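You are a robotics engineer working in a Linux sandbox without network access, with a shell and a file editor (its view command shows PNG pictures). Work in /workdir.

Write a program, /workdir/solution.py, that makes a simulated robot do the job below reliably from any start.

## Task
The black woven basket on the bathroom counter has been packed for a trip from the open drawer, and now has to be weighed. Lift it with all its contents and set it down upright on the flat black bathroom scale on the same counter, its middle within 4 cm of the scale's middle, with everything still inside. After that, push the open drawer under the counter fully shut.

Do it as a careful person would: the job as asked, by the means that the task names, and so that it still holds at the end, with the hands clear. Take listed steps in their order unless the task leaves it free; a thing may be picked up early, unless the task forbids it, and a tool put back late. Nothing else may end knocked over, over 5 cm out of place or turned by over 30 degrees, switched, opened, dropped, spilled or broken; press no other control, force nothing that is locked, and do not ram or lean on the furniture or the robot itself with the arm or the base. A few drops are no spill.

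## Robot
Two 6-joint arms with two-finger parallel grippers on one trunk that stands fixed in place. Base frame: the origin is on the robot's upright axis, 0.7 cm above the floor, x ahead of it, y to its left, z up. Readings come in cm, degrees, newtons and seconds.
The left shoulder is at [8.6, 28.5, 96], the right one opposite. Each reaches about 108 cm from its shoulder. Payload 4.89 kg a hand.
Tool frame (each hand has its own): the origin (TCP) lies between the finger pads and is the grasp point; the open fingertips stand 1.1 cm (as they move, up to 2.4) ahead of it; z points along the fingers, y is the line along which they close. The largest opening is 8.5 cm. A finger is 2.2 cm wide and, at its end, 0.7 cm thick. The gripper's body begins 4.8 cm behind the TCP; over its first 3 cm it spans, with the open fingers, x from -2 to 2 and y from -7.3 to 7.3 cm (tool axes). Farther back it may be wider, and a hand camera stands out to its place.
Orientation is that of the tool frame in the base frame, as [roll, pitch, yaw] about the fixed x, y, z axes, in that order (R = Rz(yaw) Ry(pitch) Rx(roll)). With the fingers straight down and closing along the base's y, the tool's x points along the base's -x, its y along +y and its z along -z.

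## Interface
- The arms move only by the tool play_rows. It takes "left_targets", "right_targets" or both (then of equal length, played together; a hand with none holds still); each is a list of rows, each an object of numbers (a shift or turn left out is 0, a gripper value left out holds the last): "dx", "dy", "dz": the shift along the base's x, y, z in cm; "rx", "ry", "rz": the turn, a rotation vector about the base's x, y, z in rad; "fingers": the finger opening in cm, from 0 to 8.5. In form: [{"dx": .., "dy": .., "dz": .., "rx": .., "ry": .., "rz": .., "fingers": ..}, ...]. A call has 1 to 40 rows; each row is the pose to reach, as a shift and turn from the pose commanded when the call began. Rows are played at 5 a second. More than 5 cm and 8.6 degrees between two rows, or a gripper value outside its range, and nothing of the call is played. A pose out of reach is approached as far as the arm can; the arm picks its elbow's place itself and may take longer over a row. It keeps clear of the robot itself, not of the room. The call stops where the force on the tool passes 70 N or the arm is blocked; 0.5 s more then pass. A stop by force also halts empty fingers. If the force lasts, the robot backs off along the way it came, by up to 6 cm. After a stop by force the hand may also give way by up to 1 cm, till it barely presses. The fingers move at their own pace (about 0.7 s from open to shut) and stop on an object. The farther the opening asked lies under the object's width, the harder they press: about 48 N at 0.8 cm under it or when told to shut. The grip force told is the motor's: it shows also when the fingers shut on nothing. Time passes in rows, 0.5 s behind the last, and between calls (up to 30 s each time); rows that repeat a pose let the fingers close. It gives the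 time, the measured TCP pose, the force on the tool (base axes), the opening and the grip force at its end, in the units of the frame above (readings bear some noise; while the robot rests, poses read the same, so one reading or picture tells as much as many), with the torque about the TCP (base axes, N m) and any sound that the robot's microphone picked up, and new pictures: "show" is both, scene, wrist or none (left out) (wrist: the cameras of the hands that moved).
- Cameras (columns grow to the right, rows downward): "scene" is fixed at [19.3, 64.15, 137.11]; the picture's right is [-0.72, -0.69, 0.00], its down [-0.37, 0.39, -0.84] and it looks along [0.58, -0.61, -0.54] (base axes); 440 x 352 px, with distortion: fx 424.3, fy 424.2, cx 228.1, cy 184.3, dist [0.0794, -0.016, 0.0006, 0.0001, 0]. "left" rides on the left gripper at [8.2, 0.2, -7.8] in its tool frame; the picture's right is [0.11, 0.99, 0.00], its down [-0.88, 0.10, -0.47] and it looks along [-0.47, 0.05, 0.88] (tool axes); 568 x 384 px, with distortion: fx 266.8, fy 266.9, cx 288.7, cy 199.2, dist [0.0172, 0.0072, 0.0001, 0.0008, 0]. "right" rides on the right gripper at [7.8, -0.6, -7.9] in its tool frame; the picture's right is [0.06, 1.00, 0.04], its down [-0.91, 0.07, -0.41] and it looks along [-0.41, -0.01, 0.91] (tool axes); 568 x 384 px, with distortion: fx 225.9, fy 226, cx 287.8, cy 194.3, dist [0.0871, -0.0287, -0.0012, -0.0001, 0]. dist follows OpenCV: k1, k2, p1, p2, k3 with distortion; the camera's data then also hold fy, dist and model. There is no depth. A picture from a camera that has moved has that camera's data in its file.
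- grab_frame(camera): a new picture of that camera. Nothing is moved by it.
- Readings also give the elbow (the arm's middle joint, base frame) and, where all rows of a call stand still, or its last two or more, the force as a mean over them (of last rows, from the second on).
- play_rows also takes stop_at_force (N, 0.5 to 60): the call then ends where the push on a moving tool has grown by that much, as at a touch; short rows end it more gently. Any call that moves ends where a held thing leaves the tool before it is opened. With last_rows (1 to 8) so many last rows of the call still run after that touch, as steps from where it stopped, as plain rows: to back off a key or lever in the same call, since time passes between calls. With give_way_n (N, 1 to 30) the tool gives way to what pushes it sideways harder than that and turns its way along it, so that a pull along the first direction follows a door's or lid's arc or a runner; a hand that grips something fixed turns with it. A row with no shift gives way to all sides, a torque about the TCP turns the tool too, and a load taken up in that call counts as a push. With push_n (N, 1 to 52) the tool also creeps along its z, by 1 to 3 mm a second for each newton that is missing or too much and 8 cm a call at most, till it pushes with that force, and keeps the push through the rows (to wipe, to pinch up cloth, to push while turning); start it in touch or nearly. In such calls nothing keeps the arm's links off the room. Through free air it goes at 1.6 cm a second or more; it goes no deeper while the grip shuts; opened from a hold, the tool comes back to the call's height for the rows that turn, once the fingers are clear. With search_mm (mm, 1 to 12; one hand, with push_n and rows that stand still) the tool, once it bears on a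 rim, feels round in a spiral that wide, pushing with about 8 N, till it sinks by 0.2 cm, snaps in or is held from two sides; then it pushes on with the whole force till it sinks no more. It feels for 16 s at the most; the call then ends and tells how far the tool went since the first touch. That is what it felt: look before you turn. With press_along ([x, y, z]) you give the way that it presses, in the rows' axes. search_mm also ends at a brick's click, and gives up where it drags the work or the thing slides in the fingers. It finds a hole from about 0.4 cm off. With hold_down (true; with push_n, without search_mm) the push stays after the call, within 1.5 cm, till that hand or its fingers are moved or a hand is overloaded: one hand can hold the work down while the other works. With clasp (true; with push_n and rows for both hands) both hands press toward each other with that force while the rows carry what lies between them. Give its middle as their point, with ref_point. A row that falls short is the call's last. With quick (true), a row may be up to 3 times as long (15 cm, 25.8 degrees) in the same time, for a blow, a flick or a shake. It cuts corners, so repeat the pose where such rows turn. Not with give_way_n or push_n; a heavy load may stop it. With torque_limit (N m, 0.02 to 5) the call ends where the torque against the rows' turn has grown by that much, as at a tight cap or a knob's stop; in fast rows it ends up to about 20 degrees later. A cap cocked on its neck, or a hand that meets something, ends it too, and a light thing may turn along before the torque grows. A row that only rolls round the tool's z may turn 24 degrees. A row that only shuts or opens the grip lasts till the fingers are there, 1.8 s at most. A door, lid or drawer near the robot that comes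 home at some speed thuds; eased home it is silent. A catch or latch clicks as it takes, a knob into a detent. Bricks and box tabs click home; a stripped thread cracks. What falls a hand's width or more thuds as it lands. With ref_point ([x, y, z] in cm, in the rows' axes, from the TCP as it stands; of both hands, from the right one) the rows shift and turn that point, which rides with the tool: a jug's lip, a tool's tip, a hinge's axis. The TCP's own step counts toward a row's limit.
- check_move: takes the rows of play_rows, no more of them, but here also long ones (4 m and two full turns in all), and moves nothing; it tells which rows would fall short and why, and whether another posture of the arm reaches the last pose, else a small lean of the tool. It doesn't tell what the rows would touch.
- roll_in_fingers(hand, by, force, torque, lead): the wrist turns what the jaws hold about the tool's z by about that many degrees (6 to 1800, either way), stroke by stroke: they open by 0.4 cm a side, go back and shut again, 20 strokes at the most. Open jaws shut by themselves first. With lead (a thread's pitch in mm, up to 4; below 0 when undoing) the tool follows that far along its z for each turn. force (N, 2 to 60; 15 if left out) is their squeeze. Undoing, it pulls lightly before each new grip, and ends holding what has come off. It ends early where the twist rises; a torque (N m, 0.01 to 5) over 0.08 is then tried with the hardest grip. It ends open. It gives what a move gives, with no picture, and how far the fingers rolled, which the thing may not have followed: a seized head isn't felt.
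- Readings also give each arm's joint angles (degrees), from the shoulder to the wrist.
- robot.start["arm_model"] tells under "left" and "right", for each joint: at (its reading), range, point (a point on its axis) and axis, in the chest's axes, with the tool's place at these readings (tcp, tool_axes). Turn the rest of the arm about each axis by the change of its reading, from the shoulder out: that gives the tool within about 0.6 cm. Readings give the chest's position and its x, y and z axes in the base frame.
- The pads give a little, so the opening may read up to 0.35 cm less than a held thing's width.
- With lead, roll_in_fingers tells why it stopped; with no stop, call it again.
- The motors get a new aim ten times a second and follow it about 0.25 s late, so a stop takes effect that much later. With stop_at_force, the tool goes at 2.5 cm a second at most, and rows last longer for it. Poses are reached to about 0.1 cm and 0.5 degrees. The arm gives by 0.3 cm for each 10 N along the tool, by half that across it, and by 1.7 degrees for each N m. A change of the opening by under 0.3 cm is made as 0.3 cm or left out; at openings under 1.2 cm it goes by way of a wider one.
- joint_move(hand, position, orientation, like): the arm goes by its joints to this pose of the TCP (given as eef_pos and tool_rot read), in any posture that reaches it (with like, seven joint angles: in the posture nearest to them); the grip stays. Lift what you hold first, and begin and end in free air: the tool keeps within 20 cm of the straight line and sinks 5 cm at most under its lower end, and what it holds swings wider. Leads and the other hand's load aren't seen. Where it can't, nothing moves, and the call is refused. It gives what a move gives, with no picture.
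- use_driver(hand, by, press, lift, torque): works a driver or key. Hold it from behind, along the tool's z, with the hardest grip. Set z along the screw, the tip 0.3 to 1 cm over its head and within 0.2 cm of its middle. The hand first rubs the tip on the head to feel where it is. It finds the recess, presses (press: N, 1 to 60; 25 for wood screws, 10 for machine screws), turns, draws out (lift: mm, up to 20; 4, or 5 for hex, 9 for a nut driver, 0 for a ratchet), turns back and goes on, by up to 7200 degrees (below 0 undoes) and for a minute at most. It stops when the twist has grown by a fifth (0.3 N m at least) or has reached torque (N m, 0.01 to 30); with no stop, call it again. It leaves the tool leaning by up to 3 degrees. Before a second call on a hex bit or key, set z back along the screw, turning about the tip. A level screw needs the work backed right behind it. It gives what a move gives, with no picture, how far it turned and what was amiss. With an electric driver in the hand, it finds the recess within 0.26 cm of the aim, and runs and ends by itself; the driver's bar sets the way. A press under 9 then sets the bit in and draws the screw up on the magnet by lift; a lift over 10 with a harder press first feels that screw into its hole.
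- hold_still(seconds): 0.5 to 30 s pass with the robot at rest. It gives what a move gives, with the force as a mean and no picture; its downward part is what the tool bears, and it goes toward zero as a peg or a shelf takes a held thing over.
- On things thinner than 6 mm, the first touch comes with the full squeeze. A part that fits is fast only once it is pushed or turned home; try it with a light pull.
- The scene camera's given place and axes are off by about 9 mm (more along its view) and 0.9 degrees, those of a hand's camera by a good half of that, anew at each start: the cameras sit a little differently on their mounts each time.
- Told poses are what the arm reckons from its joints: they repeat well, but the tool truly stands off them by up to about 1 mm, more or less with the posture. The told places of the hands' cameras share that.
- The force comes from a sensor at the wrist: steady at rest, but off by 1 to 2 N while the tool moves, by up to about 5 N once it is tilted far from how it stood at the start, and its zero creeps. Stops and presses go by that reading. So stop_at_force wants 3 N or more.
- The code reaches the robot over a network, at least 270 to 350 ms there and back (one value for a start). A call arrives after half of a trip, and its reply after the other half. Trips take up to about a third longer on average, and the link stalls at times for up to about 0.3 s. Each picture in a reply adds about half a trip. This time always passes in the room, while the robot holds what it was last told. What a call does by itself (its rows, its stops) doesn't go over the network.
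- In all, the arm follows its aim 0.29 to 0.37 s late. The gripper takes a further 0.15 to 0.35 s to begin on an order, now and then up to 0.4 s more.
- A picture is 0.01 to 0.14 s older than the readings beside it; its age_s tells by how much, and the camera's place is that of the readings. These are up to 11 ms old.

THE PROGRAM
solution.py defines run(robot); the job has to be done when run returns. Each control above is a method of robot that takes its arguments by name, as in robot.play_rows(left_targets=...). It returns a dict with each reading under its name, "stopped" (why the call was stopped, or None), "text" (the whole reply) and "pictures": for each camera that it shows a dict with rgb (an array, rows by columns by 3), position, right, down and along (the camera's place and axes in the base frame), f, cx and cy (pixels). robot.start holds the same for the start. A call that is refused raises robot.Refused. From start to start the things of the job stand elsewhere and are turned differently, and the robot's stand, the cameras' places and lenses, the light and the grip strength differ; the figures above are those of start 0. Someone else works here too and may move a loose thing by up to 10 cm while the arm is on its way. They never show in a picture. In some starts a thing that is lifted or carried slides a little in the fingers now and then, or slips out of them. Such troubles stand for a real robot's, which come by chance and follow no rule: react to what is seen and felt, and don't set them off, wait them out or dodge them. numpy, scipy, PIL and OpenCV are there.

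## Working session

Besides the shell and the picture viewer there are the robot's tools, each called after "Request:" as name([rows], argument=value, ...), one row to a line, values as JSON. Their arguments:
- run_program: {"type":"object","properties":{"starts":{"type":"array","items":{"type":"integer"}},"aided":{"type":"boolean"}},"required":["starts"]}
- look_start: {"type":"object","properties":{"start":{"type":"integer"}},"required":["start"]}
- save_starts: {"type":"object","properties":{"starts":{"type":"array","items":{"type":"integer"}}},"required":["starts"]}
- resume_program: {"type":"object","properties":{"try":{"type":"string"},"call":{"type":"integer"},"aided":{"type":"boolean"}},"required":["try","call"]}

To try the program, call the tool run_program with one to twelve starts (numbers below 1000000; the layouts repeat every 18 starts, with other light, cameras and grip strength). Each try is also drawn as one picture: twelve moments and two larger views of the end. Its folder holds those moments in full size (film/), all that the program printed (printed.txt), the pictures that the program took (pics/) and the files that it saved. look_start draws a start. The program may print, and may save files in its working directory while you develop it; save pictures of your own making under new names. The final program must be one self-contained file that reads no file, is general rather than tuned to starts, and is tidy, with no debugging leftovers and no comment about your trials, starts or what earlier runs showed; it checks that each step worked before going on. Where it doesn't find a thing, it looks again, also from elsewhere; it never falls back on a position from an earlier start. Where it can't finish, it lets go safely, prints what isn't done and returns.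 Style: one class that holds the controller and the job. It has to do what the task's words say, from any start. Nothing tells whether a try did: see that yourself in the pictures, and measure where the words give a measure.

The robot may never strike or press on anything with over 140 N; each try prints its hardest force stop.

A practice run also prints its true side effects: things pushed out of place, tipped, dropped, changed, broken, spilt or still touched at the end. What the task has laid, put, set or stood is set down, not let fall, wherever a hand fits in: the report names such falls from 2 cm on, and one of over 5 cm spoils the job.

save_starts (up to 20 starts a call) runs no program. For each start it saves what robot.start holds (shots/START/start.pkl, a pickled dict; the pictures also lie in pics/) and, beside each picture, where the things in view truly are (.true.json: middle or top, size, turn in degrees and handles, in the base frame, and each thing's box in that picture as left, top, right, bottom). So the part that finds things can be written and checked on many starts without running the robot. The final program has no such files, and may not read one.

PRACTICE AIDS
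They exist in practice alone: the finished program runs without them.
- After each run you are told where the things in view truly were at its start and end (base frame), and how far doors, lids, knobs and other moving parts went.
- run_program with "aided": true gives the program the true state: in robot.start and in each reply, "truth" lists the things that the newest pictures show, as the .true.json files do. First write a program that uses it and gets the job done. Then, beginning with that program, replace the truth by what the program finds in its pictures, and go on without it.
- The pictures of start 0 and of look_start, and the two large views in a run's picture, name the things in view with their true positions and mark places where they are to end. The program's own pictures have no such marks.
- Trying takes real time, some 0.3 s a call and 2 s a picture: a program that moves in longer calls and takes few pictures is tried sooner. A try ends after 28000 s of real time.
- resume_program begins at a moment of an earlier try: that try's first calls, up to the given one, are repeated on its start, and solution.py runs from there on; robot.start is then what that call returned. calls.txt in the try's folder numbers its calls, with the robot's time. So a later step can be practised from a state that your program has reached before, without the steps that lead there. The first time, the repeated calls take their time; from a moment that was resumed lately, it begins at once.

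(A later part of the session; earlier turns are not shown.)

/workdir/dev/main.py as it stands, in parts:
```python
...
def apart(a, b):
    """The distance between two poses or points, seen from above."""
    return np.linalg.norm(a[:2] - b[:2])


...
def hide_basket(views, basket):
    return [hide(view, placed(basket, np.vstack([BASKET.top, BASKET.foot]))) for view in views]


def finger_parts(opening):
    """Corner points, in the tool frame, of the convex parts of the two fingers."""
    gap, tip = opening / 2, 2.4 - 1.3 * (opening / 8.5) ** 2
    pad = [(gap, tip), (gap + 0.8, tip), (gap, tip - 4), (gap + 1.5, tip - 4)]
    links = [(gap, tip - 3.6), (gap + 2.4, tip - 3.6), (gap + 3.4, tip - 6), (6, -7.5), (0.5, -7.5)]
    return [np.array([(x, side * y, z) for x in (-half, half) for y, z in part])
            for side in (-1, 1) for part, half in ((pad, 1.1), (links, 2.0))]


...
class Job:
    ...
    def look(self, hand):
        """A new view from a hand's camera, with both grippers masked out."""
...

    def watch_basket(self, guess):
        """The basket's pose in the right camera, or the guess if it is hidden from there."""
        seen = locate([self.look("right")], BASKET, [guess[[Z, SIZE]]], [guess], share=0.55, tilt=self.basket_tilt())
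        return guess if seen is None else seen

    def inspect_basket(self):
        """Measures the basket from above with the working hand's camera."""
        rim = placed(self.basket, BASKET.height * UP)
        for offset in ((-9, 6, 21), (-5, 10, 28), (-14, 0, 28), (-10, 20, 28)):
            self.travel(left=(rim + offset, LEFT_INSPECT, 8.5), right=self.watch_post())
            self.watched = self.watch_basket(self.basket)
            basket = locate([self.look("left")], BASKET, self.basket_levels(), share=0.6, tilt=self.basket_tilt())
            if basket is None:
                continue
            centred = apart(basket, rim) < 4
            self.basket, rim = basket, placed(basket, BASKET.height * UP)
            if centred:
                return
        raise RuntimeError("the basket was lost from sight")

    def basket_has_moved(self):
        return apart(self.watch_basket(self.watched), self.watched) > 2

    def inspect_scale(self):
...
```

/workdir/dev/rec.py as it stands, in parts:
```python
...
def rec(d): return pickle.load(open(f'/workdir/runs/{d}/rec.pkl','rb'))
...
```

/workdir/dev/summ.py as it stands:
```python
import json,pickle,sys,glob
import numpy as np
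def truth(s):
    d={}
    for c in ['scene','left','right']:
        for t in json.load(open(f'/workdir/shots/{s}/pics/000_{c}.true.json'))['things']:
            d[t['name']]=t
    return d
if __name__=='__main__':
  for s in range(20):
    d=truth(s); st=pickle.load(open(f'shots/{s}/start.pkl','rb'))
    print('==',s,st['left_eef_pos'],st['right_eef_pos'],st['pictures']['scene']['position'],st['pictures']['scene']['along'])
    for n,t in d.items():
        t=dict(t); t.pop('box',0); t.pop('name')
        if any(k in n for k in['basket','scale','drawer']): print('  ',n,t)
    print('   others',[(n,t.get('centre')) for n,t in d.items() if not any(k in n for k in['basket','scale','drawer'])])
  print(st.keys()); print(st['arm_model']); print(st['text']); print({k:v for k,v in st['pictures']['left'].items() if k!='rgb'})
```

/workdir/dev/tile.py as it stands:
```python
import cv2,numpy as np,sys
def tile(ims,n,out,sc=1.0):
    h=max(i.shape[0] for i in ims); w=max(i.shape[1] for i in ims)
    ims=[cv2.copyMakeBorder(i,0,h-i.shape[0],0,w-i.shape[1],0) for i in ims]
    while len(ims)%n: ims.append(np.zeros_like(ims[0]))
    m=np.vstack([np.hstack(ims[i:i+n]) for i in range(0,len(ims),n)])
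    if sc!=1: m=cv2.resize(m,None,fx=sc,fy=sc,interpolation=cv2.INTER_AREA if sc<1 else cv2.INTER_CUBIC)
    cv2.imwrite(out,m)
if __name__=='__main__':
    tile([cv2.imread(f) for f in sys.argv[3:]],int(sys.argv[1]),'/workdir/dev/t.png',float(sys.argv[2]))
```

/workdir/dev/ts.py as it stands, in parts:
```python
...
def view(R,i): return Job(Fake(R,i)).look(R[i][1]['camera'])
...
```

```bash
cd /workdir && cat dev/wrap.py dev/exp.py dev/nodrawer.py dev/cyc.py dev/ts.py dev/brief.sh; ls runs | tail -12; cat runs/023_start112/log.txt | tail -80
```

```text
# ---- development wrapper
import pickle as _pk
_log=None
def _w(*a): print(*a,file=_log,flush=True)
class _Proxy:
    def __init__(s,r): s.r=r; s.start=r.start; s.Refused=r.Refused; s.rec=[('start',{},r.start)]; s.truth={}; s.up(r.start)
    def up(s,r):
        t=r.get('truth') or []
        if isinstance(t,dict): t=t.get('things',[])
        for x in t: s.truth[x['name']]=x
    def __getattr__(s,n):
        def f(**k):
            import sys
            r=getattr(s.r,n)(**k); s.rec.append((n,k,r)); s.up(r)
            if n=='play_rows':
                fr=sys._getframe(1)
                while fr.f_code.co_name in('move','move_hands','travel','reach'): fr=fr.f_back
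                b=s.truth.get('black woven basket'); d=s.truth.get('top far right counter drawer')
                _w(len(s.rec)-1,fr.f_code.co_name,r['time'],r['left_eef_pos'],r['left_contact_force'],r['left_moment'],r['left_opening'],r['left_finger_force'],*([b['centre'],b['yaw'],b['tilt']]+[(turn(yaw=b['yaw']+180).T@(np.array(s.truth[n]['centre'])-b['centre'])).round(1)[:2].tolist() for n in ['vapor rub box','hairbrush'] if n in s.truth] if b else []),d['now'] if d else '',(r['stopped'] or '').replace('the force on the tool changed by as much as was asked','TOUCH').split(';')[0][:170],*[x[:150] for x in r['text'].split('\n') if 'heard' in x or 'reach' in x])
            return r
        return f
_judge,_locate=judge,locate; _J=[]
def judge(*a):
    r=_judge(*a); _J.append(r); return r
def locate(views,shape,*a,**k):
    _J.clear(); r=_locate(views,shape,*a,**k); b=max(_J,key=lambda j:j.score)
    _w('  LOC',{id(BASKET):'basket',id(SCALE):'scale',id(DRAWER_TOP):'drawer'}[id(shape)],len(views),np.round(b.pose,2).tolist(),'sight %.2f share %.2f score %.2f'%(b.in_sight,b.share,b.score),'NONE' if r is None else '')
    return r
_open=drawer_opening
def drawer_opening(v,d):
    r=_open(v,d); _w('  OPEN %.2f (/k %.2f) handle'%(r,r/d[SIZE]),placed(d,HANDLE).round(2).tolist()); return r
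def run(robot):
    global _log
    _log=open('log.txt','w'); p=_Proxy(robot)
    try: Job(p).run()
    finally: _pk.dump(p.rec,open('rec.pkl','wb'))


def _rel(j):
    T=j.robot.truth; b=T['black woven basket']; Rb=turn(yaw=b['yaw']+180); Rh=j.rotation()@WALL_GRIP.T
    s='   REL t%.0f inhand %s dyaw %.1f tilt %s ft %s |'%(j.state['time'],(Rh.T@(np.array(b['centre'])-j.position())).round(2).tolist(),(b['yaw']-Rotation.from_matrix(Rh).as_euler('xyz',degrees=True)[2])%360-180,b['tilt'],(np.array(b['foot_top_z'])-j.position()[2]).round(1).tolist())
    for n in ['vapor rub box','blotting papers box','hairbrush']:
        if n in T: s+=' %s %d %d'%((Rb.T@(np.array(T[n]['centre'])-b['centre'])).round(1).tolist(),(T[n]['yaw']-b['yaw'])%360,T[n]['tilt'])
    _w(s)
def _exp(self):
    self.survey(); self.inspect_basket()
    assert self.grip_basket()
    self.follow_hand(); _rel(self); home=self.basket.copy(); h=home[Z]+SCALE.height*home[SIZE]+CLEARANCE
    self.carry_to(np.r_[home[:2],h],home[YAW]); _rel(self); self.look('left')
    for i in range(3):
        p,y=(placed(self.scale,SCALE_AIM),self.scale[YAW]) if i%2==0 else (home,home[YAW])
        self.carry_to(np.r_[p[:2],h],y,stop_at_force=30); _rel(self); self.look('left')
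    self.set_down_basket(); _rel(self)
Job.run=_exp
Job.run=_run0
Job.shut_drawer=lambda self:None
_sd=Job.set_down_basket
def _sd2(self): _rel(self); _sd(self); _rel(self)
Job.set_down_basket=_sd2
def _cyc(self):
    global SCALE_AIM
    aim=SCALE_AIM; self.survey(); self.survey=lambda:None
    home=attitude(self.scale).T@(self.basket[:3]+(1,3,0)-self.scale[:3])/self.scale[SIZE]
    for i in range(7):
        SCALE_AIM=aim if i%2==0 else home
        self.weigh_basket(); _w('  LEG',i,self.robot.truth['bathroom scale']['centre'])
Job.run=_cyc
import sys,glob,os; sys.path.insert(0,'/workdir/dev')
import main as m, numpy as np, cv2
from main import *
from rec import rec
from summ import truth
from tile import tile
np.set_printoptions(precision=1,suppress=True,linewidth=200)
class Fake:
    def __init__(s,R,i):
        s.start={}
        for n,k,r in R[:i]:
            if n in('start','play_rows'): s.start.update(r)
        s.r=R[i][2]
    def grab_frame(s,camera): return s.r
def view(R,i): return Job(Fake(R,i)).look(R[i][1]['camera'])
def with_display(shape,n=3):
    d=rounded_box(3.1,6.6,shape.top[0,2],corner=0.3,edge=0,dark=(1,),light=True)
    ring=d.top[::n]+(-10.65,0,0.3)
    return Record(**{**vars(shape),'top':np.vstack([shape.top,ring]),'foot':np.vstack([shape.foot,ring]),'tangent':np.vstack([shape.tangent,d.tangent[::n]])})
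if __name__=='__main__':
  S2=with_display(SCALE); ims=[]
  for d in sorted(glob.glob('/workdir/runs/01[12]_*')):
    d=os.path.basename(d); s=int(d.split('start')[1]); R=rec(d); T=truth(s%18)
    t=T['bathroom scale pan']; kk=t['size'][0]/26.85; tp=np.array(t['top'])-kk*turn(yaw=t['yaw']+90)@[1.8,0,2.35]
    L=open(f'/workdir/runs/{d}/log.txt').read().split('\n')
    b0=np.array(eval(L[3][L[3].index('['):L[3].index(']')+1]))
    ih=[int(l.split()[0]) for l in L if ' carry_to_scale ' in l][0]
    j=Job(Fake(R,ih+1)); k=b0[SIZE]
    Rb=j.rotation()@WALL_GRIP.T; b=np.r_[j.position()+GRIP_DEPTH*Rb@WALL_LEAN@UP-k*Rb@np.array((0.5-BASKET.width/2,-0.5,BASKET.height)),Rotation.from_matrix(Rb).as_euler('xyz',degrees=True),k]
    out=[]
    for S in (SCALE,S2):
        sv=locate(hide_basket([view(R,3),view(R,6)],b0),S,[b0[[Z,SIZE]]],darkness=0.3)
        vs=hide_basket([view(R,ih+1),view(R,ih+2)],b)
        hv=locate(vs,S,[sv[[Z,SIZE]]],[sv],share=0.5,in_sight=0.15)
        h2=locate(vs,S,[sv[[Z,SIZE]]],[sv+[4,-5,0,0,0,0,0]],share=0.5,in_sight=0.15)
        out+=[sv[:3]-tp,hv[:3]-tp,'%.2f'%judge(vs,S,hv,1).share,None if h2 is None else h2[:2]-tp[:2],'|']
    print(d,*out)
    for i,v in zip((ih+1,),vs):
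        im=R[i][2]['pictures'][R[i][1]['camera']]['rgb'][:,:,::-1].copy(); im[v.usable<.5]//=2
        for p in outline(v,S2,hv)[0]: cv2.circle(im,tuple(np.int32(p).tolist()),2,(0,0,255),-1)
        cv2.putText(im,str(s),(5,25),0,0.9,(0,255,255),2); ims.append(im)
  tile(ims,4,'/workdir/dev/t.png',0.7)
for d in /workdir/runs/$1*; do echo $d; awk '/carry_to/{go=1} !go{next} /view_drawer/{exit} /REL|LOC/{print;next} /carry_to|set_down/{print substr($0,1,98), ($0~/stopped/)?"STOP":""}' $d/log.txt | sed 's/, /,/g'; done
017_start119
018_start114
019_start112
019_start119
020_start119
021_start112
022_start112
022_start117
022_start119
022_start120
023_start112
023_start119
63 grip_basket 138.6 [69.21, 26.17, 97.41] [-0.8, -0.2, 0.8] [0.03, -0.08, 0.08] 2.65 0.1 [79.7, 28.1, 94.5] -173.0 0 [-1.3, -6.9] [3.0, 5.1] 10.32 stopped in row 17 (left hand): TOUCH
  LOC basket 1 [78.08, 25.84, 90.42, 0.0, -0.0, 6.26, 1.06] sight 0.69 share 0.81 score 0.32 
65 release_basket 144.8 [66.76, 25.88, 108.09] [-1.2, 0.2, 1.2] [0.0, -0.13, 0.07] 2.65 0.0 [79.7, 28.1, 94.5] -173.0 0 [-1.3, -6.9] [3.0, 5.1] 10.32 
66 inspect_basket 146.7 [70.19, 34.09, 123.03] [-1.4, -0.6, 1.3] [0.12, -0.16, 0.17] 8.5 0.1 [79.7, 28.1, 94.5] -173.0 0 [-1.3, -6.9] [3.0, 5.1] 10.32 
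  LOC basket 1 [79.4, 28.9, 88.47, 0.0, 0.0, 5.93, 1.06] sight 1.00 share 0.72 score 0.43 
  LOC basket 1 [79.16, 28.02, 88.04, -0.0, 0.0, 7.65, 1.06] sight 0.89 share 0.90 score 0.51 
69 inspect_scale 150.3 [59.2, 48.55, 122.54] [-1.1, -0.7, 1.6] [0.15, -0.12, 0.16] 8.5 0.0 [79.7, 28.1, 94.5] -173.0 0 [-1.3, -6.9] [3.0, 5.1] 10.32 
  LOC scale 2 [79.23, 28.68, 86.62, -0.0, -0.0, 8.16, 1.06] sight 0.42 share 0.83 score 0.29 
72 grip_basket 154.1 [66.63, 25.9, 108.82] [-0.7, -0.5, 1.2] [0.08, -0.06, 0.08] 5.03 0.1 [79.7, 28.1, 94.5] -173.0 0 [-1.3, -6.9] [3.0, 5.1] 10.32 
  LOC basket 1 [79.4, 28.91, 88.43, 0.0, 0.0, 6.31, 1.06] sight 0.86 share 0.67 score 0.32 
74 grip_basket 159.0 [68.25, 25.99, 101.54] [-0.7, 0.1, 1.0] [0.01, -0.06, 0.06] 5.03 0.0 [79.7, 28.1, 94.5] -173.0 0 [-1.3, -6.9] [3.0, 5.1] 10.32 
75 grip_basket 160.7 [68.26, 25.99, 101.45] [-0.8, 0.0, 0.6] [0.01, -0.08, 0.07] 2.65 0.1 [79.7, 28.1, 94.5] -173.0 0 [-1.3, -6.9] [3.0, 5.1] 10.32 
76 grip_basket 164.9 [69.28, 26.09, 97.39] [-1.2, -1.1, 1.6] [0.09, -0.11, 0.1] 2.65 0.0 [79.7, 28.1, 94.5] -173.0 0 [-1.2, -6.8] [3.0, 5.1] 10.32 stopped in row 17 (left hand): TOUCH
  LOC basket 1 [78.15, 25.89, 90.36, 0.0, -0.0, 6.46, 1.06] sight 0.69 share 0.82 score 0.32 
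78 release_basket 171.1 [66.84, 25.79, 108.09] [-1.1, -0.3, 0.1] [0.02, -0.14, 0.09] 2.65 0.1 [79.7, 28.1, 94.5] -173.0 0 [-1.2, -6.8] [3.0, 5.1] 10.32 
79 inspect_basket 173.0 [70.12, 34.02, 122.97] [-1.6, -0.7, 1.3] [0.14, -0.19, 0.19] 8.5 0.0 [79.7, 28.1, 94.5] -173.0 0 [-1.2, -6.8] [3.0, 5.1] 10.32 
  LOC basket 1 [79.47, 28.93, 88.41, 0.0, 0.0, 5.96, 1.06] sight 1.00 share 0.72 score 0.43 
  LOC basket 1 [79.23, 28.04, 88.06, -0.0, 0.0, 7.62, 1.06] sight 0.89 share 0.90 score 0.51 
82 inspect_scale 176.6 [59.2, 48.64, 122.67] [-1.2, -1.1, 1.2] [0.16, -0.15, 0.18] 8.5 0.0 [79.7, 28.1, 94.5] -173.0 0 [-1.2, -6.8] [3.0, 5.1] 10.32 
  LOC scale 2 [79.21, 28.69, 86.52, -0.0, -0.0, 8.17, 1.06] sight 0.41 share 0.83 score 0.28 
85 grip_basket 180.4 [66.68, 25.9, 108.73] [-1.3, 0.4, 0.6] [-0.06, -0.12, 0.07] 4.99 0.1 [79.7, 28.1, 94.5] -173.0 0 [-1.2, -6.8] [3.0, 5.1] 10.32 
  LOC basket 1 [79.47, 28.96, 88.41, 0.0, 0.0, 6.23, 1.06] sight 0.84 share 0.66 score 0.31 
87 grip_basket 185.1 [68.35, 26.02, 101.52] [-0.5, -0.6, 1.3] [0.1, -0.03, 0.07] 4.99 0.0 [79.7, 28.1, 94.5] -173.0 0 [-1.2, -6.8] [3.0, 5.1] 10.32 
88 grip_basket 187.0 [68.35, 26.02, 101.53] [-0.4, -0.5, 1.2] [0.08, 0.0, 0.06] 2.61 0.1 [79.7, 28.1, 94.5] -173.0 0 [-1.2, -6.8] [3.0, 5.1] 10.32 
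89 grip_basket 191.4 [69.31, 26.19, 97.4] [-1.1, -1.3, 1.5] [0.15, -0.11, 0.1] 2.61 0.0 [79.8, 28.1, 94.5] -173.0 0 [-1.2, -6.8] [3.0, 5.1] 10.32 stopped in row 18 (left hand): TOUCH
  LOC basket 1 [78.19, 25.86, 90.42, 0.0, -0.0, 6.68, 1.06] sight 0.68 share 0.81 score 0.33 
91 release_basket 197.5 [66.86, 25.86, 108.04] [-0.8, -0.7, 1.0] [0.08, -0.07, 0.08] 2.61 0.0 [79.8, 28.1, 94.5] -173.0 0 [-1.2, -6.8] [3.0, 5.1] 10.32 
92 inspect_basket 199.6 [70.23, 34.04, 123.03] [-0.6, -0.2, 1.6] [0.08, -0.06, 0.1] 8.46 0.1 [79.8, 28.1, 94.5] -173.0 0 [-1.2, -6.8] [3.0, 5.1] 10.32 
  LOC basket 1 [79.48, 28.95, 88.44, 0.0, -0.0, 5.86, 1.06] sight 1.00 share 0.71 score 0.43 
  LOC basket 1 [79.26, 28.03, 88.04, -0.0, 0.0, 7.7, 1.06] sight 0.89 share 0.90 score 0.52 
95 inspect_scale 203.2 [59.18, 48.66, 122.56] [-0.5, -1.4, 1.4] [0.21, -0.06, 0.12] 8.46 0.2 [79.8, 28.1, 94.5] -173.0 0 [-1.2, -6.8] [3.0, 5.1] 10.32 
  LOC scale 2 [79.19, 28.67, 86.58, -0.0, -0.0, 8.14, 1.06] sight 0.42 share 0.83 score 0.29 
98 grip_basket 206.9 [66.71, 25.84, 108.76] [-0.8, 0.0, 1.0] [0.01, -0.07, 0.07] 4.99 0.0 [79.8, 28.1, 94.5] -173.0 0 [-1.2, -6.8] [3.0, 5.1] 10.32 
  LOC basket 1 [79.44, 28.91, 88.46, 0.0, 0.0, 6.16, 1.06] sight 0.85 share 0.67 score 0.32 
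100 grip_basket 211.7 [68.35, 25.99, 101.5] [-0.5, 0.0, 1.1] [0.01, -0.03, 0.06] 4.99 0.0 [79.8, 28.1, 94.5] -173.0 0 [-1.2, -6.8] [3.0, 5.1] 10.32 
101 grip_basket 213.4 [68.36, 26.0, 101.51] [-0.2, -0.3, 1.3] [0.05, 0.02, 0.07] 2.61 0.0 [79.8, 28.1, 94.5] -173.0 0 [-1.2, -6.8] [3.0, 5.1] 10.32 
102 grip_basket 217.6 [69.34, 26.13, 97.4] [-1.3, -0.5, 2.2] [0.09, -0.07, 0.09] 2.61 0.2 [79.8, 28.1, 94.5] -173.0 0 [-1.2, -6.8] [3.0, 5.1] 10.32 stopped in row 17 (left hand): TOUCH
  LOC basket 1 [78.23, 25.9, 90.37, 0.0, -0.0, 6.59, 1.06] sight 0.69 share 0.82 score 0.33 
104 release_basket 223.8 [66.91, 25.78, 108.13] [-0.8, -0.1, 0.7] [0.01, -0.08, 0.05] 2.61 0.0 [79.8, 28.1, 94.5] -173.0 0 [-1.2, -6.8] [3.0, 5.1] 10.32 
105 inspect_basket 225.7 [70.16, 34.06, 122.94] [-1.1, -0.8, 0.9] [0.1, -0.15, 0.14] 8.5 0.1 [79.8, 28.1, 94.5] -173.0 0 [-1.2, -6.8] [3.0, 5.1] 10.32 
  LOC basket 1 [79.5, 28.95, 88.42, 0.0, -0.0, 5.89, 1.06] sight 1.00 share 0.72 score 0.43 
  LOC basket 1 [79.33, 28.07, 88.02, -0.0, 0.0, 7.39, 1.06] sight 0.92 share 0.89 score 0.52 
108 inspect_scale 229.4 [59.23, 48.67, 122.57] [-0.8, -0.6, 1.1] [0.1, -0.1, 0.12] 8.5 0.1 [79.8, 28.1, 94.5] -173.0 0 [-1.2, -6.8] [3.0, 5.1] 10.32 
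  LOC scale 2 [79.2, 28.61, 86.66, -0.0, -0.0, 8.04, 1.06] sight 0.42 share 0.83 score 0.29 
111 grip_basket 233.1 [66.75, 25.89, 108.78] [-0.8, 0.3, 0.3] [-0.06, -0.09, 0.05] 4.99 0.0 [79.8, 28.1, 94.5] -173.0 0 [-1.2, -6.8] [3.0, 5.1] 10.32 
  LOC basket 1 [79.45, 28.92, 88.5, 0.0, 0.0, 6.35, 1.06] sight 0.85 share 0.64 score 0.31 
113 grip_basket 238.1 [68.42, 26.14, 101.47] [-1.4, -0.6, 1.4] [0.1, -0.12, 0.09] 4.99 0.0 [79.8, 28.1, 94.5] -173.0 0 [-1.2, -6.8] [3.0, 5.1] 10.32 
114 grip_basket 240.0 [68.42, 26.14, 101.48] [-1.0, 0.2, 1.7] [0.01, -0.07, 0.06] 2.61 0.1 [79.8, 28.1, 94.5] -173.0 0 [-1.2, -6.8] [3.0, 5.1] 10.32 
115 grip_basket 244.2 [69.42, 26.25, 97.43] [-1.5, -0.8, 2.2] [0.13, -0.08, 0.08] 2.61 0.1 [79.8, 28.1, 94.5] -173.0 0 [-1.2, -6.8] [3.0, 5.1] 10.32 stopped in row 17 (left hand): TOUCH
  LOC basket 1 [81.66, 35.03, 84.96, -0.01, 0.0, 8.55, 1.06] sight 0.75 share 0.89 score 0.43 
117 release_basket 250.3 [66.91, 25.96, 108.16] [-0.3, -0.3, 1.0] [0.05, -0.02, 0.04] 2.61 0.2 [79.8, 28.1, 94.5] -173.0 0 [-1.2, -6.8] [3.0, 5.1] 10.32 
118 inspect_basket 252.2 [70.36, 34.03, 122.97] [-1.4, -0.8, 1.6] [0.16, -0.17, 0.14] 8.5 0.1 [79.8, 28.1, 94.5] -173.0 0 [-1.2, -6.8] [3.0, 5.1] 10.32 
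  LOC basket 1 [79.55, 28.97, 88.44, 0.0, 0.0, 5.89, 1.06] sight 1.00 share 0.71 score 0.42 
  LOC basket 1 [79.29, 28.04, 88.01, -0.0, 0.0, 7.74, 1.06] sight 0.88 share 0.91 score 0.51 
121 inspect_scale 255.8 [59.2, 48.61, 122.63] [-1.0, -0.2, 0.9] [0.05, -0.14, 0.12] 8.5 0.1 [79.8, 28.1, 94.5] -173.0 0 [-1.2, -6.8] [3.0, 5.1] 10.32 
  LOC scale 2 [79.2, 28.65, 86.6, -0.0, -0.0, 8.07, 1.05] sight 0.42 share 0.82 score 0.29 
124 grip_basket 259.6 [66.75, 25.76, 108.75] [-0.4, 0.5, 0.6] [-0.08, -0.05, 0.03] 5.03 0.0 [79.8, 28.1, 94.5] -173.0 0 [-1.2, -6.8] [3.0, 5.1] 10.32 
  LOC basket 1 [79.52, 28.92, 88.51, 0.0, 0.0, 6.02, 1.06] sight 0.85 share 0.67 score 0.31 
126 grip_basket 264.4 [68.47, 26.1, 101.44] [-0.7, -0.1, 0.8] [0.03, -0.07, 0.04] 5.03 0.1 [79.8, 28.1, 94.5] -173.0 0 [-1.2, -6.8] [3.0, 5.1] 10.32 
127 grip_basket 266.2 [68.46, 26.1, 101.44] [-0.6, 0.0, 1.1] [0.02, -0.04, 0.04] 2.65 0.1 [79.8, 28.1, 94.5] -173.0 0 [-1.2, -6.8] [3.0, 5.1] 10.32 
128 grip_basket 270.3 [69.36, 26.11, 97.38] [-1.4, -0.3, 2.3] [0.05, -0.08, 0.06] 2.65 0.1 [79.8, 28.1, 94.5] -173.0 0 [-1.2, -6.8] [3.1, 5.1] 10.32 stopped in row 16 (left hand): TOUCH
  LOC basket 1 [81.84, 35.18, 84.86, -0.01, 0.0, 8.1, 1.06] sight 0.74 share 0.91 score 0.42 
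130 release_basket 276.5 [66.86, 25.83, 108.12] [-0.4, 0.3, 0.3] [-0.06, -0.05, 0.01] 2.65 0.2 [79.8, 28.1, 94.5] -173.0 0 [-1.2, -6.8] [3.1, 5.1] 10.32 
131 inspect_basket 278.4 [70.28, 34.08, 122.94] [-0.9, -0.9, 1.4] [0.14, -0.1, 0.12] 8.5 0.1 [79.8, 28.1, 94.5] -173.0 0 [-1.2, -6.8] [3.1, 5.1] 10.32 
  LOC basket 1 [79.57, 28.93, 88.46, 0.0, -0.0, 5.89, 1.06] sight 1.00 share 0.71 score 0.43 
  LOC basket 1 [79.38, 28.07, 88.01, -0.0, 0.0, 7.54, 1.06] sight 0.90 share 0.89 score 0.51 
134 inspect_scale 282.0 [59.2, 48.57, 122.6] [-0.3, -0.6, 1.3] [0.11, -0.03, 0.08] 8.5 0.1 [79.8, 28.1, 94.5] -173.0 0 [-1.2, -6.8] [3.1, 5.1] 10.32 
  LOC scale 2 [79.21, 28.65, 86.64, -0.0, -0.0, 7.99, 1.05] sight 0.42 share 0.81 score 0.28 
137 grip_basket 285.7 [66.88, 25.89, 108.78] [-0.2, -0.3, 1.0] [0.04, 0.0, 0.04] 4.99 0.2 [79.8, 28.1, 94.5] -173.0 0 [-1.2, -6.8] [3.1, 5.1] 10.32 
  LOC basket 1 [79.55, 28.98, 88.47, 0.0, 0.0, 6.36, 1.06] sight 0.85 share 0.66 score 0.32 
139 grip_basket 290.5 [68.43, 26.12, 101.46] [-0.8, -0.2, 1.6] [0.05, -0.06, 0.06] 4.99 0.1 [79.8, 28.1, 94.5] -173.0 0 [-1.2, -6.8] [3.1, 5.1] 10.32 
140 grip_basket 292.2 [68.43, 26.12, 101.47] [-0.8, -0.2, 1.5] [0.06, -0.05, 0.07] 2.61 0.2 [79.8, 28.1, 94.5] -173.0 0 [-1.2, -6.8] [3.1, 5.1] 10.32 
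141 grip_basket 296.4 [69.45, 26.17, 97.4] [-1.6, -0.8, 2.1] [0.07, -0.14, 0.1] 2.61 0.0 [79.9, 28.1, 94.5] -173.0 0 [-1.2, -6.8] [3.0, 5.1] 10.32 stopped in row 17 (left hand): TOUCH
  LOC basket 1 [81.75, 35.07, 84.98, -0.01, 0.0, 8.39, 1.06] sight 0.73 share 0.91 score 0.42 
143 release_basket 302.6 [66.94, 25.84, 108.13] [-0.8, -0.1, 1.1] [0.04, -0.05, 0.05] 2.61 0.1 [79.9, 28.1, 94.5] -173.0 0 [-1.2, -6.8] [3.0, 5.1] 10.32 
144 inspect_basket 304.5 [70.38, 34.14, 122.88] [-1.7, -0.7, 1.5] [0.14, -0.19, 0.18] 8.5 0.1 [79.9, 28.1, 94.5] -173.0 0 [-1.2, -6.8] [3.0, 5.1] 10.32 
  LOC basket 1 [79.61, 28.96, 88.41, 0.0, -0.0, 5.83, 1.06] sight 1.00 share 0.72 score 0.43 
  LOC basket 1 [79.4, 28.08, 88.01, -0.0, 0.0, 7.44, 1.06] sight 0.88 share 0.90 score 0.51 
147 inspect_scale 308.1 [59.2, 48.59, 122.68] [-1.6, -1.1, 2.0] [0.22, -0.15, 0.18] 8.5 0.2 [79.9, 28.1, 94.5] -173.0 0 [-1.2, -6.8] [3.0, 5.1] 10.32 
  LOC scale 2 [79.21, 28.62, 86.64, -0.0, -0.0, 8.01, 1.05] sight 0.42 share 0.81 score 0.29 
```

```bash
cd /workdir && sed -n 305,325p dev/main.py; cat dev/rec.py; python3 dev/rec.py 2 1.0 023_start112:132,138,142,133
```

```text
    plane = placed(drawer, np.stack([x, y, np.full_like(x, 1.0)], axis=-1))
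    score = 0
    for view in views:
        pixels = project(view, plane)
        light, usable = sample(view.light, pixels), sample(view.usable, pixels)
        score = score + np.sum(np.clip(light[:, 4:] - light[:, :-4], 0, 0.4) * usable[:, 4:] * usable[:, :-4], axis=0)
    return (offsets[2 + np.argmax(score)] + SHUT_BEHIND_EDGE) * drawer[SIZE]


class Job:
    """The left hand does the work; the right one holds its camera on it."""

    def __init__(self, robot):
        self.robot = robot
        self.state = dict(robot.start)
        self.counter = None
        self.basket = None
        self.scale = None
        self.drawer = None
        self.watched = None       # the basket's pose as the right camera last saw it
        self.in_hand = None       # the held basket's place in the tool frame
import pickle,sys,cv2,numpy as np
sys.path.insert(0,'/workdir/dev')
from tile import tile
def rec(d): return pickle.load(open(f'/workdir/runs/{d}/rec.pkl','rb'))
if __name__=='__main__':
    ims=[]
    for a in sys.argv[3:]:
        d,ix=a.split(':'); R=rec(d)
        for i in ix.split(','):
            n,k,r=R[int(i)]; im=r['pictures'][k['camera']]['rgb'][:,:,::-1].copy(); cv2.putText(im,f'{d[9:]}:{i}',(5,25),0,0.9,(0,0,255),2); ims.append(im)
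    tile(ims,int(sys.argv[1]),'/workdir/dev/t.png',float(sys.argv[2]))
```

View /workdir/dev/t.png

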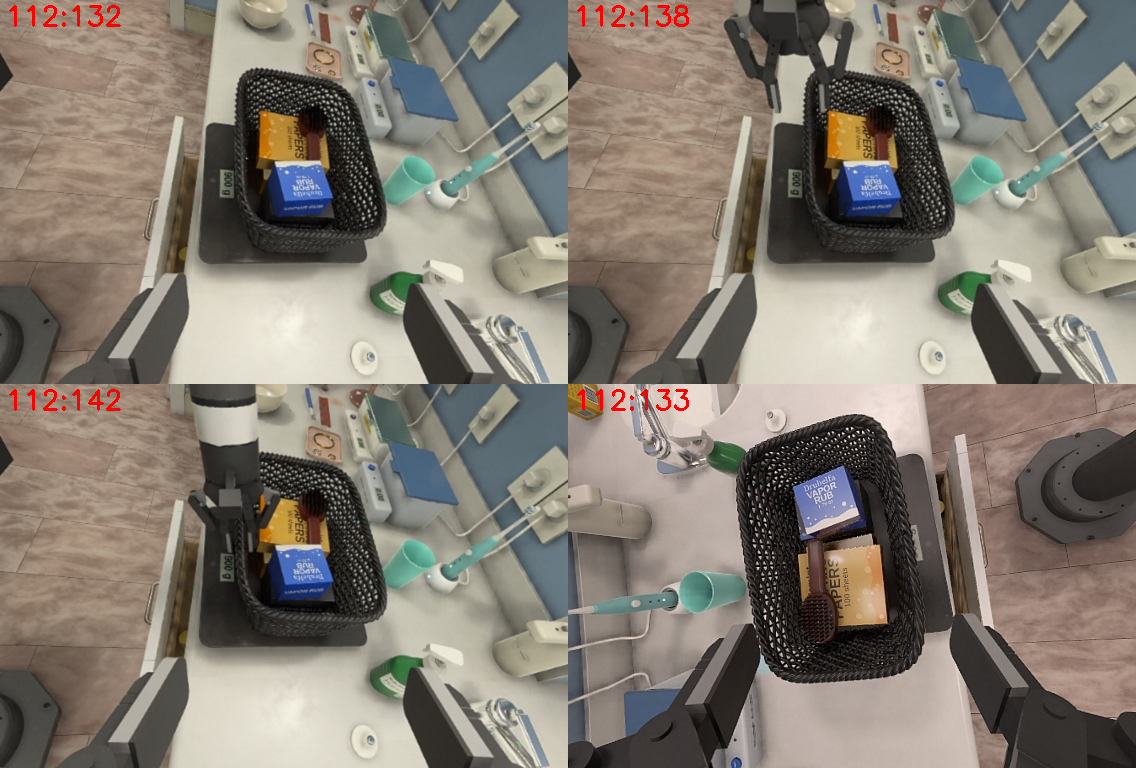

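```bash
cd /workdir/dev && cat > tl.py <<'EOF'
from ts import *
def likeness(a,b,basket,s1=3,s2=10):
    inside=a.usable*b.usable>hide_basket([a],basket)[0].usable
    f=[(cv2.GaussianBlur(v.light,(0,0),s1)-cv2.GaussianBlur(v.light,(0,0),s2))[inside] for v in (a,b)]
    return np.corrcoef(f)[0,1]
def lk2(a,b,basket):
    inside=a.usable*b.usable>hide_basket([a],basket)[0].usable
    f=[cv2.GaussianBlur(v.light,(0,0),2)[inside] for v in (a,b)]
    return np.corrcoef(f)[0,1]
np.set_printoptions(precision=2)
for d in sorted(glob.glob('/workdir/runs/01[25]_*')+glob.glob('/workdir/runs/02[23]_*')):
    d=os.path.basename(d); R=rec(d); L=open(f'/workdir/runs/{d}/log.txt').read().split('\n')
    ref=None; neg=[]; neg2=[]; pos={};pos2={}
    for j,l in enumerate(L):
        w=l.split()
        if len(w)>1 and w[1]=='inspect_basket':
            i=int(w[0])
            ii=[q for q in (i+1,i+2) if R[q][0]=='grab_frame' and R[q][1]['camera']=='right']
            if not ii: ref=None; continue
            ref=view(R,ii[0]); ll=L[j+2] if 'LOC' in L[j+2] else L[j+1]; b=np.array(eval(ll[ll.index('['):ll.index(']')+1]))
        if len(w)>1 and w[1]=='grip_basket' and ref is not None:
            i=int(w[0])
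            if R[i+1][0]=='grab_frame':
                v=view(R,i+1); neg.append(likeness(ref,v,b)); neg2.append(lk2(ref,v,b))
                if len(neg)<=2:
                  for n in (3,6,10,20):
                    for ax in (0,1):
                        v2=Record(**{**vars(v),'light':np.roll(v.light,n,ax),'usable':np.roll(v.usable,n,ax)})
                        pos.setdefault(n,[]).append(likeness(ref,v2,b)); pos2.setdefault(n,[]).append(lk2(ref,v2,b))
    if neg: print(d,len(neg),'neg %.2f %.2f'%(min(neg),min(neg2)),' '.join('%d: %.2f-%.2f'%(n,min(p),max(p)) for n,p in pos.items()),'|',' '.join('%d: %.2f-%.2f'%(n,min(p),max(p)) for n,p in pos2.items()))
EOF
python3 tl.py
```

```text
015_start111 2 neg 0.99 0.99 3: 0.86-0.91 6: 0.57-0.73 10: 0.18-0.51 20: -0.03-0.29 | 3: 0.95-0.96 6: 0.83-0.90 10: 0.65-0.80 20: 0.27-0.55
015_start112 2 neg 0.99 1.00 3: 0.84-0.92 6: 0.52-0.71 10: 0.19-0.44 20: 0.08-0.25 | 3: 0.94-0.97 6: 0.82-0.89 10: 0.67-0.77 20: 0.39-0.54
015_start119 4 neg 0.99 0.99 3: 0.86-0.92 6: 0.54-0.75 10: 0.13-0.52 20: -0.16-0.26 | 3: 0.92-0.96 6: 0.73-0.87 10: 0.46-0.75 20: -0.04-0.52
015_start124 2 neg 0.99 0.99 3: 0.85-0.92 6: 0.52-0.73 10: 0.10-0.50 20: -0.12-0.32 | 3: 0.93-0.96 6: 0.78-0.89 10: 0.56-0.79 20: 0.12-0.62
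022_start112 4 neg 0.99 0.99 3: 0.84-0.91 6: 0.53-0.69 10: 0.20-0.41 20: 0.10-0.25 | 3: 0.94-0.96 6: 0.82-0.88 10: 0.67-0.75 20: 0.39-0.53
022_start117 2 neg 0.99 1.00 3: 0.86-0.90 6: 0.56-0.70 10: 0.18-0.45 20: -0.07-0.31 | 3: 0.94-0.96 6: 0.82-0.89 10: 0.63-0.79 20: 0.25-0.62
022_start119 2 neg 0.99 0.99 3: 0.85-0.93 6: 0.52-0.76 10: 0.11-0.53 20: -0.14-0.27 | 3: 0.92-0.96 6: 0.72-0.88 10: 0.45-0.75 20: -0.04-0.53
022_start120 4 neg 0.99 1.00 3: 0.86-0.91 6: 0.55-0.73 10: 0.16-0.53 20: -0.11-0.23 | 3: 0.94-0.96 6: 0.79-0.88 10: 0.56-0.78 20: 0.13-0.52
023_start112 20 neg 0.98 0.98 3: 0.85-0.90 6: 0.55-0.69 10: 0.22-0.40 20: 0.09-0.25 | 3: 0.94-0.96 6: 0.82-0.88 10: 0.67-0.75 20: 0.39-0.53
023_start119 21 neg 0.97 0.98 3: 0.85-0.92 6: 0.52-0.74 10: 0.10-0.52 20: -0.16-0.27 | 3: 0.92-0.95 6: 0.72-0.86 10: 0.44-0.74 20: -0.04-0.53
```

```bash
cd /workdir/dev && cp main.py main_v3.py && python3 - <<'EOF'
s=open('main.py').read()
old=s[s.index('    def watch_basket(self, guess):'):s.index('    def inspect_basket(self):')]
s=s.replace(old,'')
s=s.replace('            self.watched = self.watch_basket(self.basket)\n','            self.watched = self.look("right")\n')
s=s.replace('        return apart(self.watch_basket(self.watched), self.watched) > 2\n','        return likeness(self.watched, self.look("right"), self.basket) < 0.6\n')
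s=s.replace("        self.watched = None       # the basket's pose as the right camera last saw it\n","        self.watched = None       # the right camera's view when the basket was last measured\n")
s=s.replace('''def finger_parts(opening):''','''def likeness(before, after, basket):
    """How alike the basket looks in two views from the same place, from -1 to 1."""
    on_basket = before.usable * after.usable > hide_basket([before], basket)[0].usable
    patterns = [cv2.GaussianBlur(view.light, (0, 0), 3) - cv2.GaussianBlur(view.light, (0, 0), 10)
                for view in (before, after)]
    return np.corrcoef([pattern[on_basket] for pattern in patterns])[0, 1]


def finger_parts(opening):''')
open('main.py','w').write(s)
EOF
(cat main.py wrap.py; echo "_run0=Job.run"; cat exp.py nodrawer.py cyc.py) > ../solution.py; diff main_v3.py main.py
```

```text
176a177,184
> def likeness(before, after, basket):
>     """How alike the basket looks in two views from the same place, from -1 to 1."""
>     on_basket = before.usable * after.usable > hide_basket([before], basket)[0].usable
>     patterns = [cv2.GaussianBlur(view.light, (0, 0), 3) - cv2.GaussianBlur(view.light, (0, 0), 10)
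>                 for view in (before, after)]
>     return np.corrcoef([pattern[on_basket] for pattern in patterns])[0, 1]
> 
> 
324c332
<         self.watched = None       # the basket's pose as the right camera last saw it
---
>         self.watched = None       # the right camera's view when the basket was last measured
429,433d436
<     def watch_basket(self, guess):
<         """The basket's pose in the right camera, or the guess if it is hidden from there."""
<         seen = locate([self.look("right")], BASKET, [guess[[Z, SIZE]]], [guess], share=0.55, tilt=self.basket_tilt())
<         return guess if seen is None else seen
< 
439c442
<             self.watched = self.watch_basket(self.basket)
---
>             self.watched = self.look("right")
450c453
<         return apart(self.watch_basket(self.watched), self.watched) > 2
---
>         return likeness(self.watched, self.look("right"), self.basket) < 0.6
```

Request:
run_program(starts=[119,112,120], aided=true)

```text
start 119: the program ran to its end; ended at 816 s after 350 calls; force stops 0; side effects: red hairbrush was pushed out of place; chest rub was pushed out of place; picture: runs/024_start119/film.png
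truly, at the start (base frame, cm): black woven basket middle [68.4, -27.0, 81.3], turned 176.0 degrees; bathroom scale pan top [79.6, 14.2, 77.3], turned -93.0 degrees; top far right counter drawer middle [71.3, 6.2, 56.5], slid to 9.21 (shut 0.0, open 35.0); hairbrush middle [71.5, -22.7, 84.4], turned 80.0 degrees; blotting papers box middle [68.6, -22.4, 81.5], turned -98.0 degrees; vapor rub box middle [66.9, -33.0, 84.3], turned -176.0 degrees; heat patches box middle [68.7, -23.3, 77.8], turned -94.0 degrees; cotton balls box middle [68.0, -33.1, 78.7], turned 176.0 degrees; room spray can middle [63.3, -47.4, 86.0], turned -98.0 degrees; bathroom scale middle [77.9, 14.3, 76.2], turned -93.0 degrees; body mist can middle [71.9, -48.0, 85.1], turned -113.0 degrees; scent refill can middle [84.8, -45.2, 85.6], turned -108.0 degrees; basin stopper middle [90.8, -14.7, 76.3], turned -148.0 degrees; soap dispenser pump middle [98.6, -13.9, 89.6], slid to -0.0 (shut 0.0, open 1.2)
truly, at the end (base frame, cm): black woven basket middle [78.6, 14.5, 83.5], turned 175.0 degrees; top far right counter drawer middle [71.3, 6.2, 56.5], slid to 9.21 (shut 0.0, open 35.0); vapor rub box middle [76.4, 5.4, 86.5], turned 165.0 degrees; soap dispenser pump middle [98.6, -13.9, 89.6], slid to -0.0 (shut 0.0, open 1.2); blotting papers box middle [79.5, 17.2, 83.7], turned -106.0 degrees; cotton balls box middle [78.1, 7.4, 80.9], turned 166.0 degrees; hairbrush middle [83.7, 13.8, 86.6], turned 72.0 degrees; heat patches box middle [79.5, 16.7, 80.0], turned -101.0 degrees; room spray can middle [63.3, -47.4, 86.0], turned -98.0 degrees; basin stopper middle [90.8, -14.7, 76.3], turned -148.0 degrees; soap dispenser middle [99.5, -13.8, 81.4], turned 3.0 degrees; bathroom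 scale middle [77.9, 14.3, 76.2], turned -93.0 degrees
truly, parts that move: top far right counter drawer slides from 0 (shut) to 350 (open) mm: 92.1 at the start, 92.1 to 92.1 on the way, 92.1 at the end; soap dispenser pump slides from 0 (shut) to 12 (open) mm: -0 at the start, -0 to -0 on the way, -0 at the end; left arm of the red reading glasses turns from 0 (shut) to 80 (open) degrees: 0 at the start, 0 to 0 on the way, 0 at the end; right arm of the red reading glasses turns from 0 (shut) to 80 (open) degrees: 0 at the start, 0 to 0 on the way, 0 at the end; pin tin lid turns from 0 (shut) to 110 (open) degrees: -0 at the start, -0 to -0 on the way, -0 at the end

start 112: the program ran to its end; ended at 599 s after 256 calls; force stops 0; side effects: none; picture: runs/024_start112/film.png
truly, at the start (base frame, cm): black woven basket middle [73.9, -8.2, 92.1], turned -173.0 degrees; bathroom scale pan top [81.3, 28.3, 87.6], turned -82.0 degrees; top far right counter drawer middle [72.5, 27.9, 64.3], slid to 10.32 (shut 0.0, open 39.2); blotting papers box middle [73.0, -3.1, 92.3], turned -87.0 degrees; vapor rub box middle [73.5, -15.1, 95.4], turned -165.0 degrees; hairbrush middle [76.3, -2.8, 95.5], turned 91.0 degrees; heat patches box middle [73.4, -4.1, 88.2], turned -83.0 degrees; cotton balls box middle [74.7, -15.0, 89.2], turned -173.0 degrees; room spray can middle [72.2, -32.9, 97.4], turned -90.0 degrees
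truly, at the end (base frame, cm): black woven basket middle [79.5, 28.9, 94.5], turned -173.0 degrees; top far right counter drawer middle [72.5, 27.9, 64.3], slid to 10.32 (shut 0.0, open 39.2); vapor rub box middle [78.8, 22.1, 97.9], turned -164.0 degrees; hairbrush middle [81.7, 34.4, 98.0], turned 91.0 degrees; blotting papers box middle [78.5, 33.7, 94.8], turned -86.0 degrees; soap dispenser pump middle [100.0, 9.2, 101.4], slid to -0.0 (shut 0.0, open 1.3); cotton balls box middle [80.1, 21.9, 91.7], turned -173.0 degrees; heat patches box middle [78.8, 32.8, 90.7], turned -83.0 degrees; room spray can middle [72.2, -32.9, 97.4], turned -90.0 degrees; body mist can middle [81.7, -32.1, 96.4], turned -105.0 degrees; basin stopper middle [94.7, -0.7, 86.4], turned 172.0 degrees; scent refill can middle [95.7, -27.0, 96.9], turned -100.0 degrees
truly, parts that move: top far right counter drawer slides from 0 (shut) to 392 (open) mm: 103.2 at the start, 103.2 to 103.2 on the way, 103.2 at the end; soap dispenser pump slides from 0 (shut) to 13 (open) mm: -0 at the start, -0 to -0 on the way, -0 at the end; left arm of the red reading glasses turns from 0 (shut) to 80 (open) degrees: 0 at the start, 0 to 0 on the way, 0 at the end; right arm of the red reading glasses turns from 0 (shut) to 80 (open) degrees: 0 at the start, 0 to 0 on the way, 0 at the end

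start 120: the program ran to its end; ended at 801 s after 347 calls; force stops 0; side effects: none; picture: runs/024_start120/film.png
truly, at the start (base frame, cm): black woven basket middle [77.0, -13.9, 86.2], turned -178.0 degrees; bathroom scale pan top [87.2, 20.2, 81.9], turned -89.0 degrees; top far right counter drawer middle [78.6, 19.9, 59.9], slid to 9.75 (shut 0.0, open 37.0); vapor rub box middle [76.1, -20.4, 89.3], turned -170.0 degrees; room spray can middle [74.3, -37.3, 91.2], turned -94.0 degrees; blotting papers box middle [76.6, -9.1, 86.4], turned -92.0 degrees; hairbrush middle [79.7, -9.0, 89.4], turned 86.0 degrees; cotton balls box middle [77.2, -20.3, 83.5], turned -178.0 degrees; heat patches box middle [76.8, -10.0, 82.5], turned -88.0 degrees; body mist can middle [83.4, -37.2, 90.2], turned -109.0 degrees
truly, at the end (base frame, cm): black woven basket middle [86.5, 19.9, 88.5], turned -180.0 degrees; top far right counter drawer middle [78.6, 19.9, 59.9], slid to 9.75 (shut 0.0, open 37.0); vapor rub box middle [86.0, 13.5, 91.7], turned -173.0 degrees; hairbrush middle [89.7, 24.5, 91.8], turned 86.0 degrees; blotting papers box middle [86.6, 24.8, 88.7], turned -93.0 degrees; room spray can middle [74.3, -37.3, 91.2], turned -94.0 degrees; body mist can middle [83.4, -37.2, 90.2], turned -109.0 degrees; heat patches box middle [86.7, 23.8, 84.8], turned -89.0 degrees; scent refill can middle [96.8, -33.3, 90.7], turned -104.0 degrees; cotton balls box middle [87.1, 13.4, 85.8], turned -180.0 degrees; basin stopper middle [95.9, -1.6, 80.8], turned 173.0 degrees; soap dispenser pump middle [112.4, 1.2, 95.0], slid to -0.0 (shut 0.0, open 1.3); bathroom scale middle [85.5, 20.1, 80.7], turned -89.0 degrees
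truly, parts that move: top far right counter drawer slides from 0 (shut) to 370 (open) mm: 97.5 at the start, 97.5 to 97.5 on the way, 97.5 at the end; left arm of the red reading glasses turns from 0 (shut) to 80 (open) degrees: 0 at the start, 0 to 0 on the way, 0 at the end; right arm of the red reading glasses turns from 0 (shut) to 80 (open) degrees: 0 at the start, 0 to 0 on the way, 0 at the end; soap dispenser pump slides from 0 (shut) to 13 (open) mm: -0 at the start, -0 to -0 on the way, -0 at the end; pin tin lid turns from 0 (shut) to 110 (open) degrees: -0 at the start, -0 to -0 on the way, -0 at the end
```

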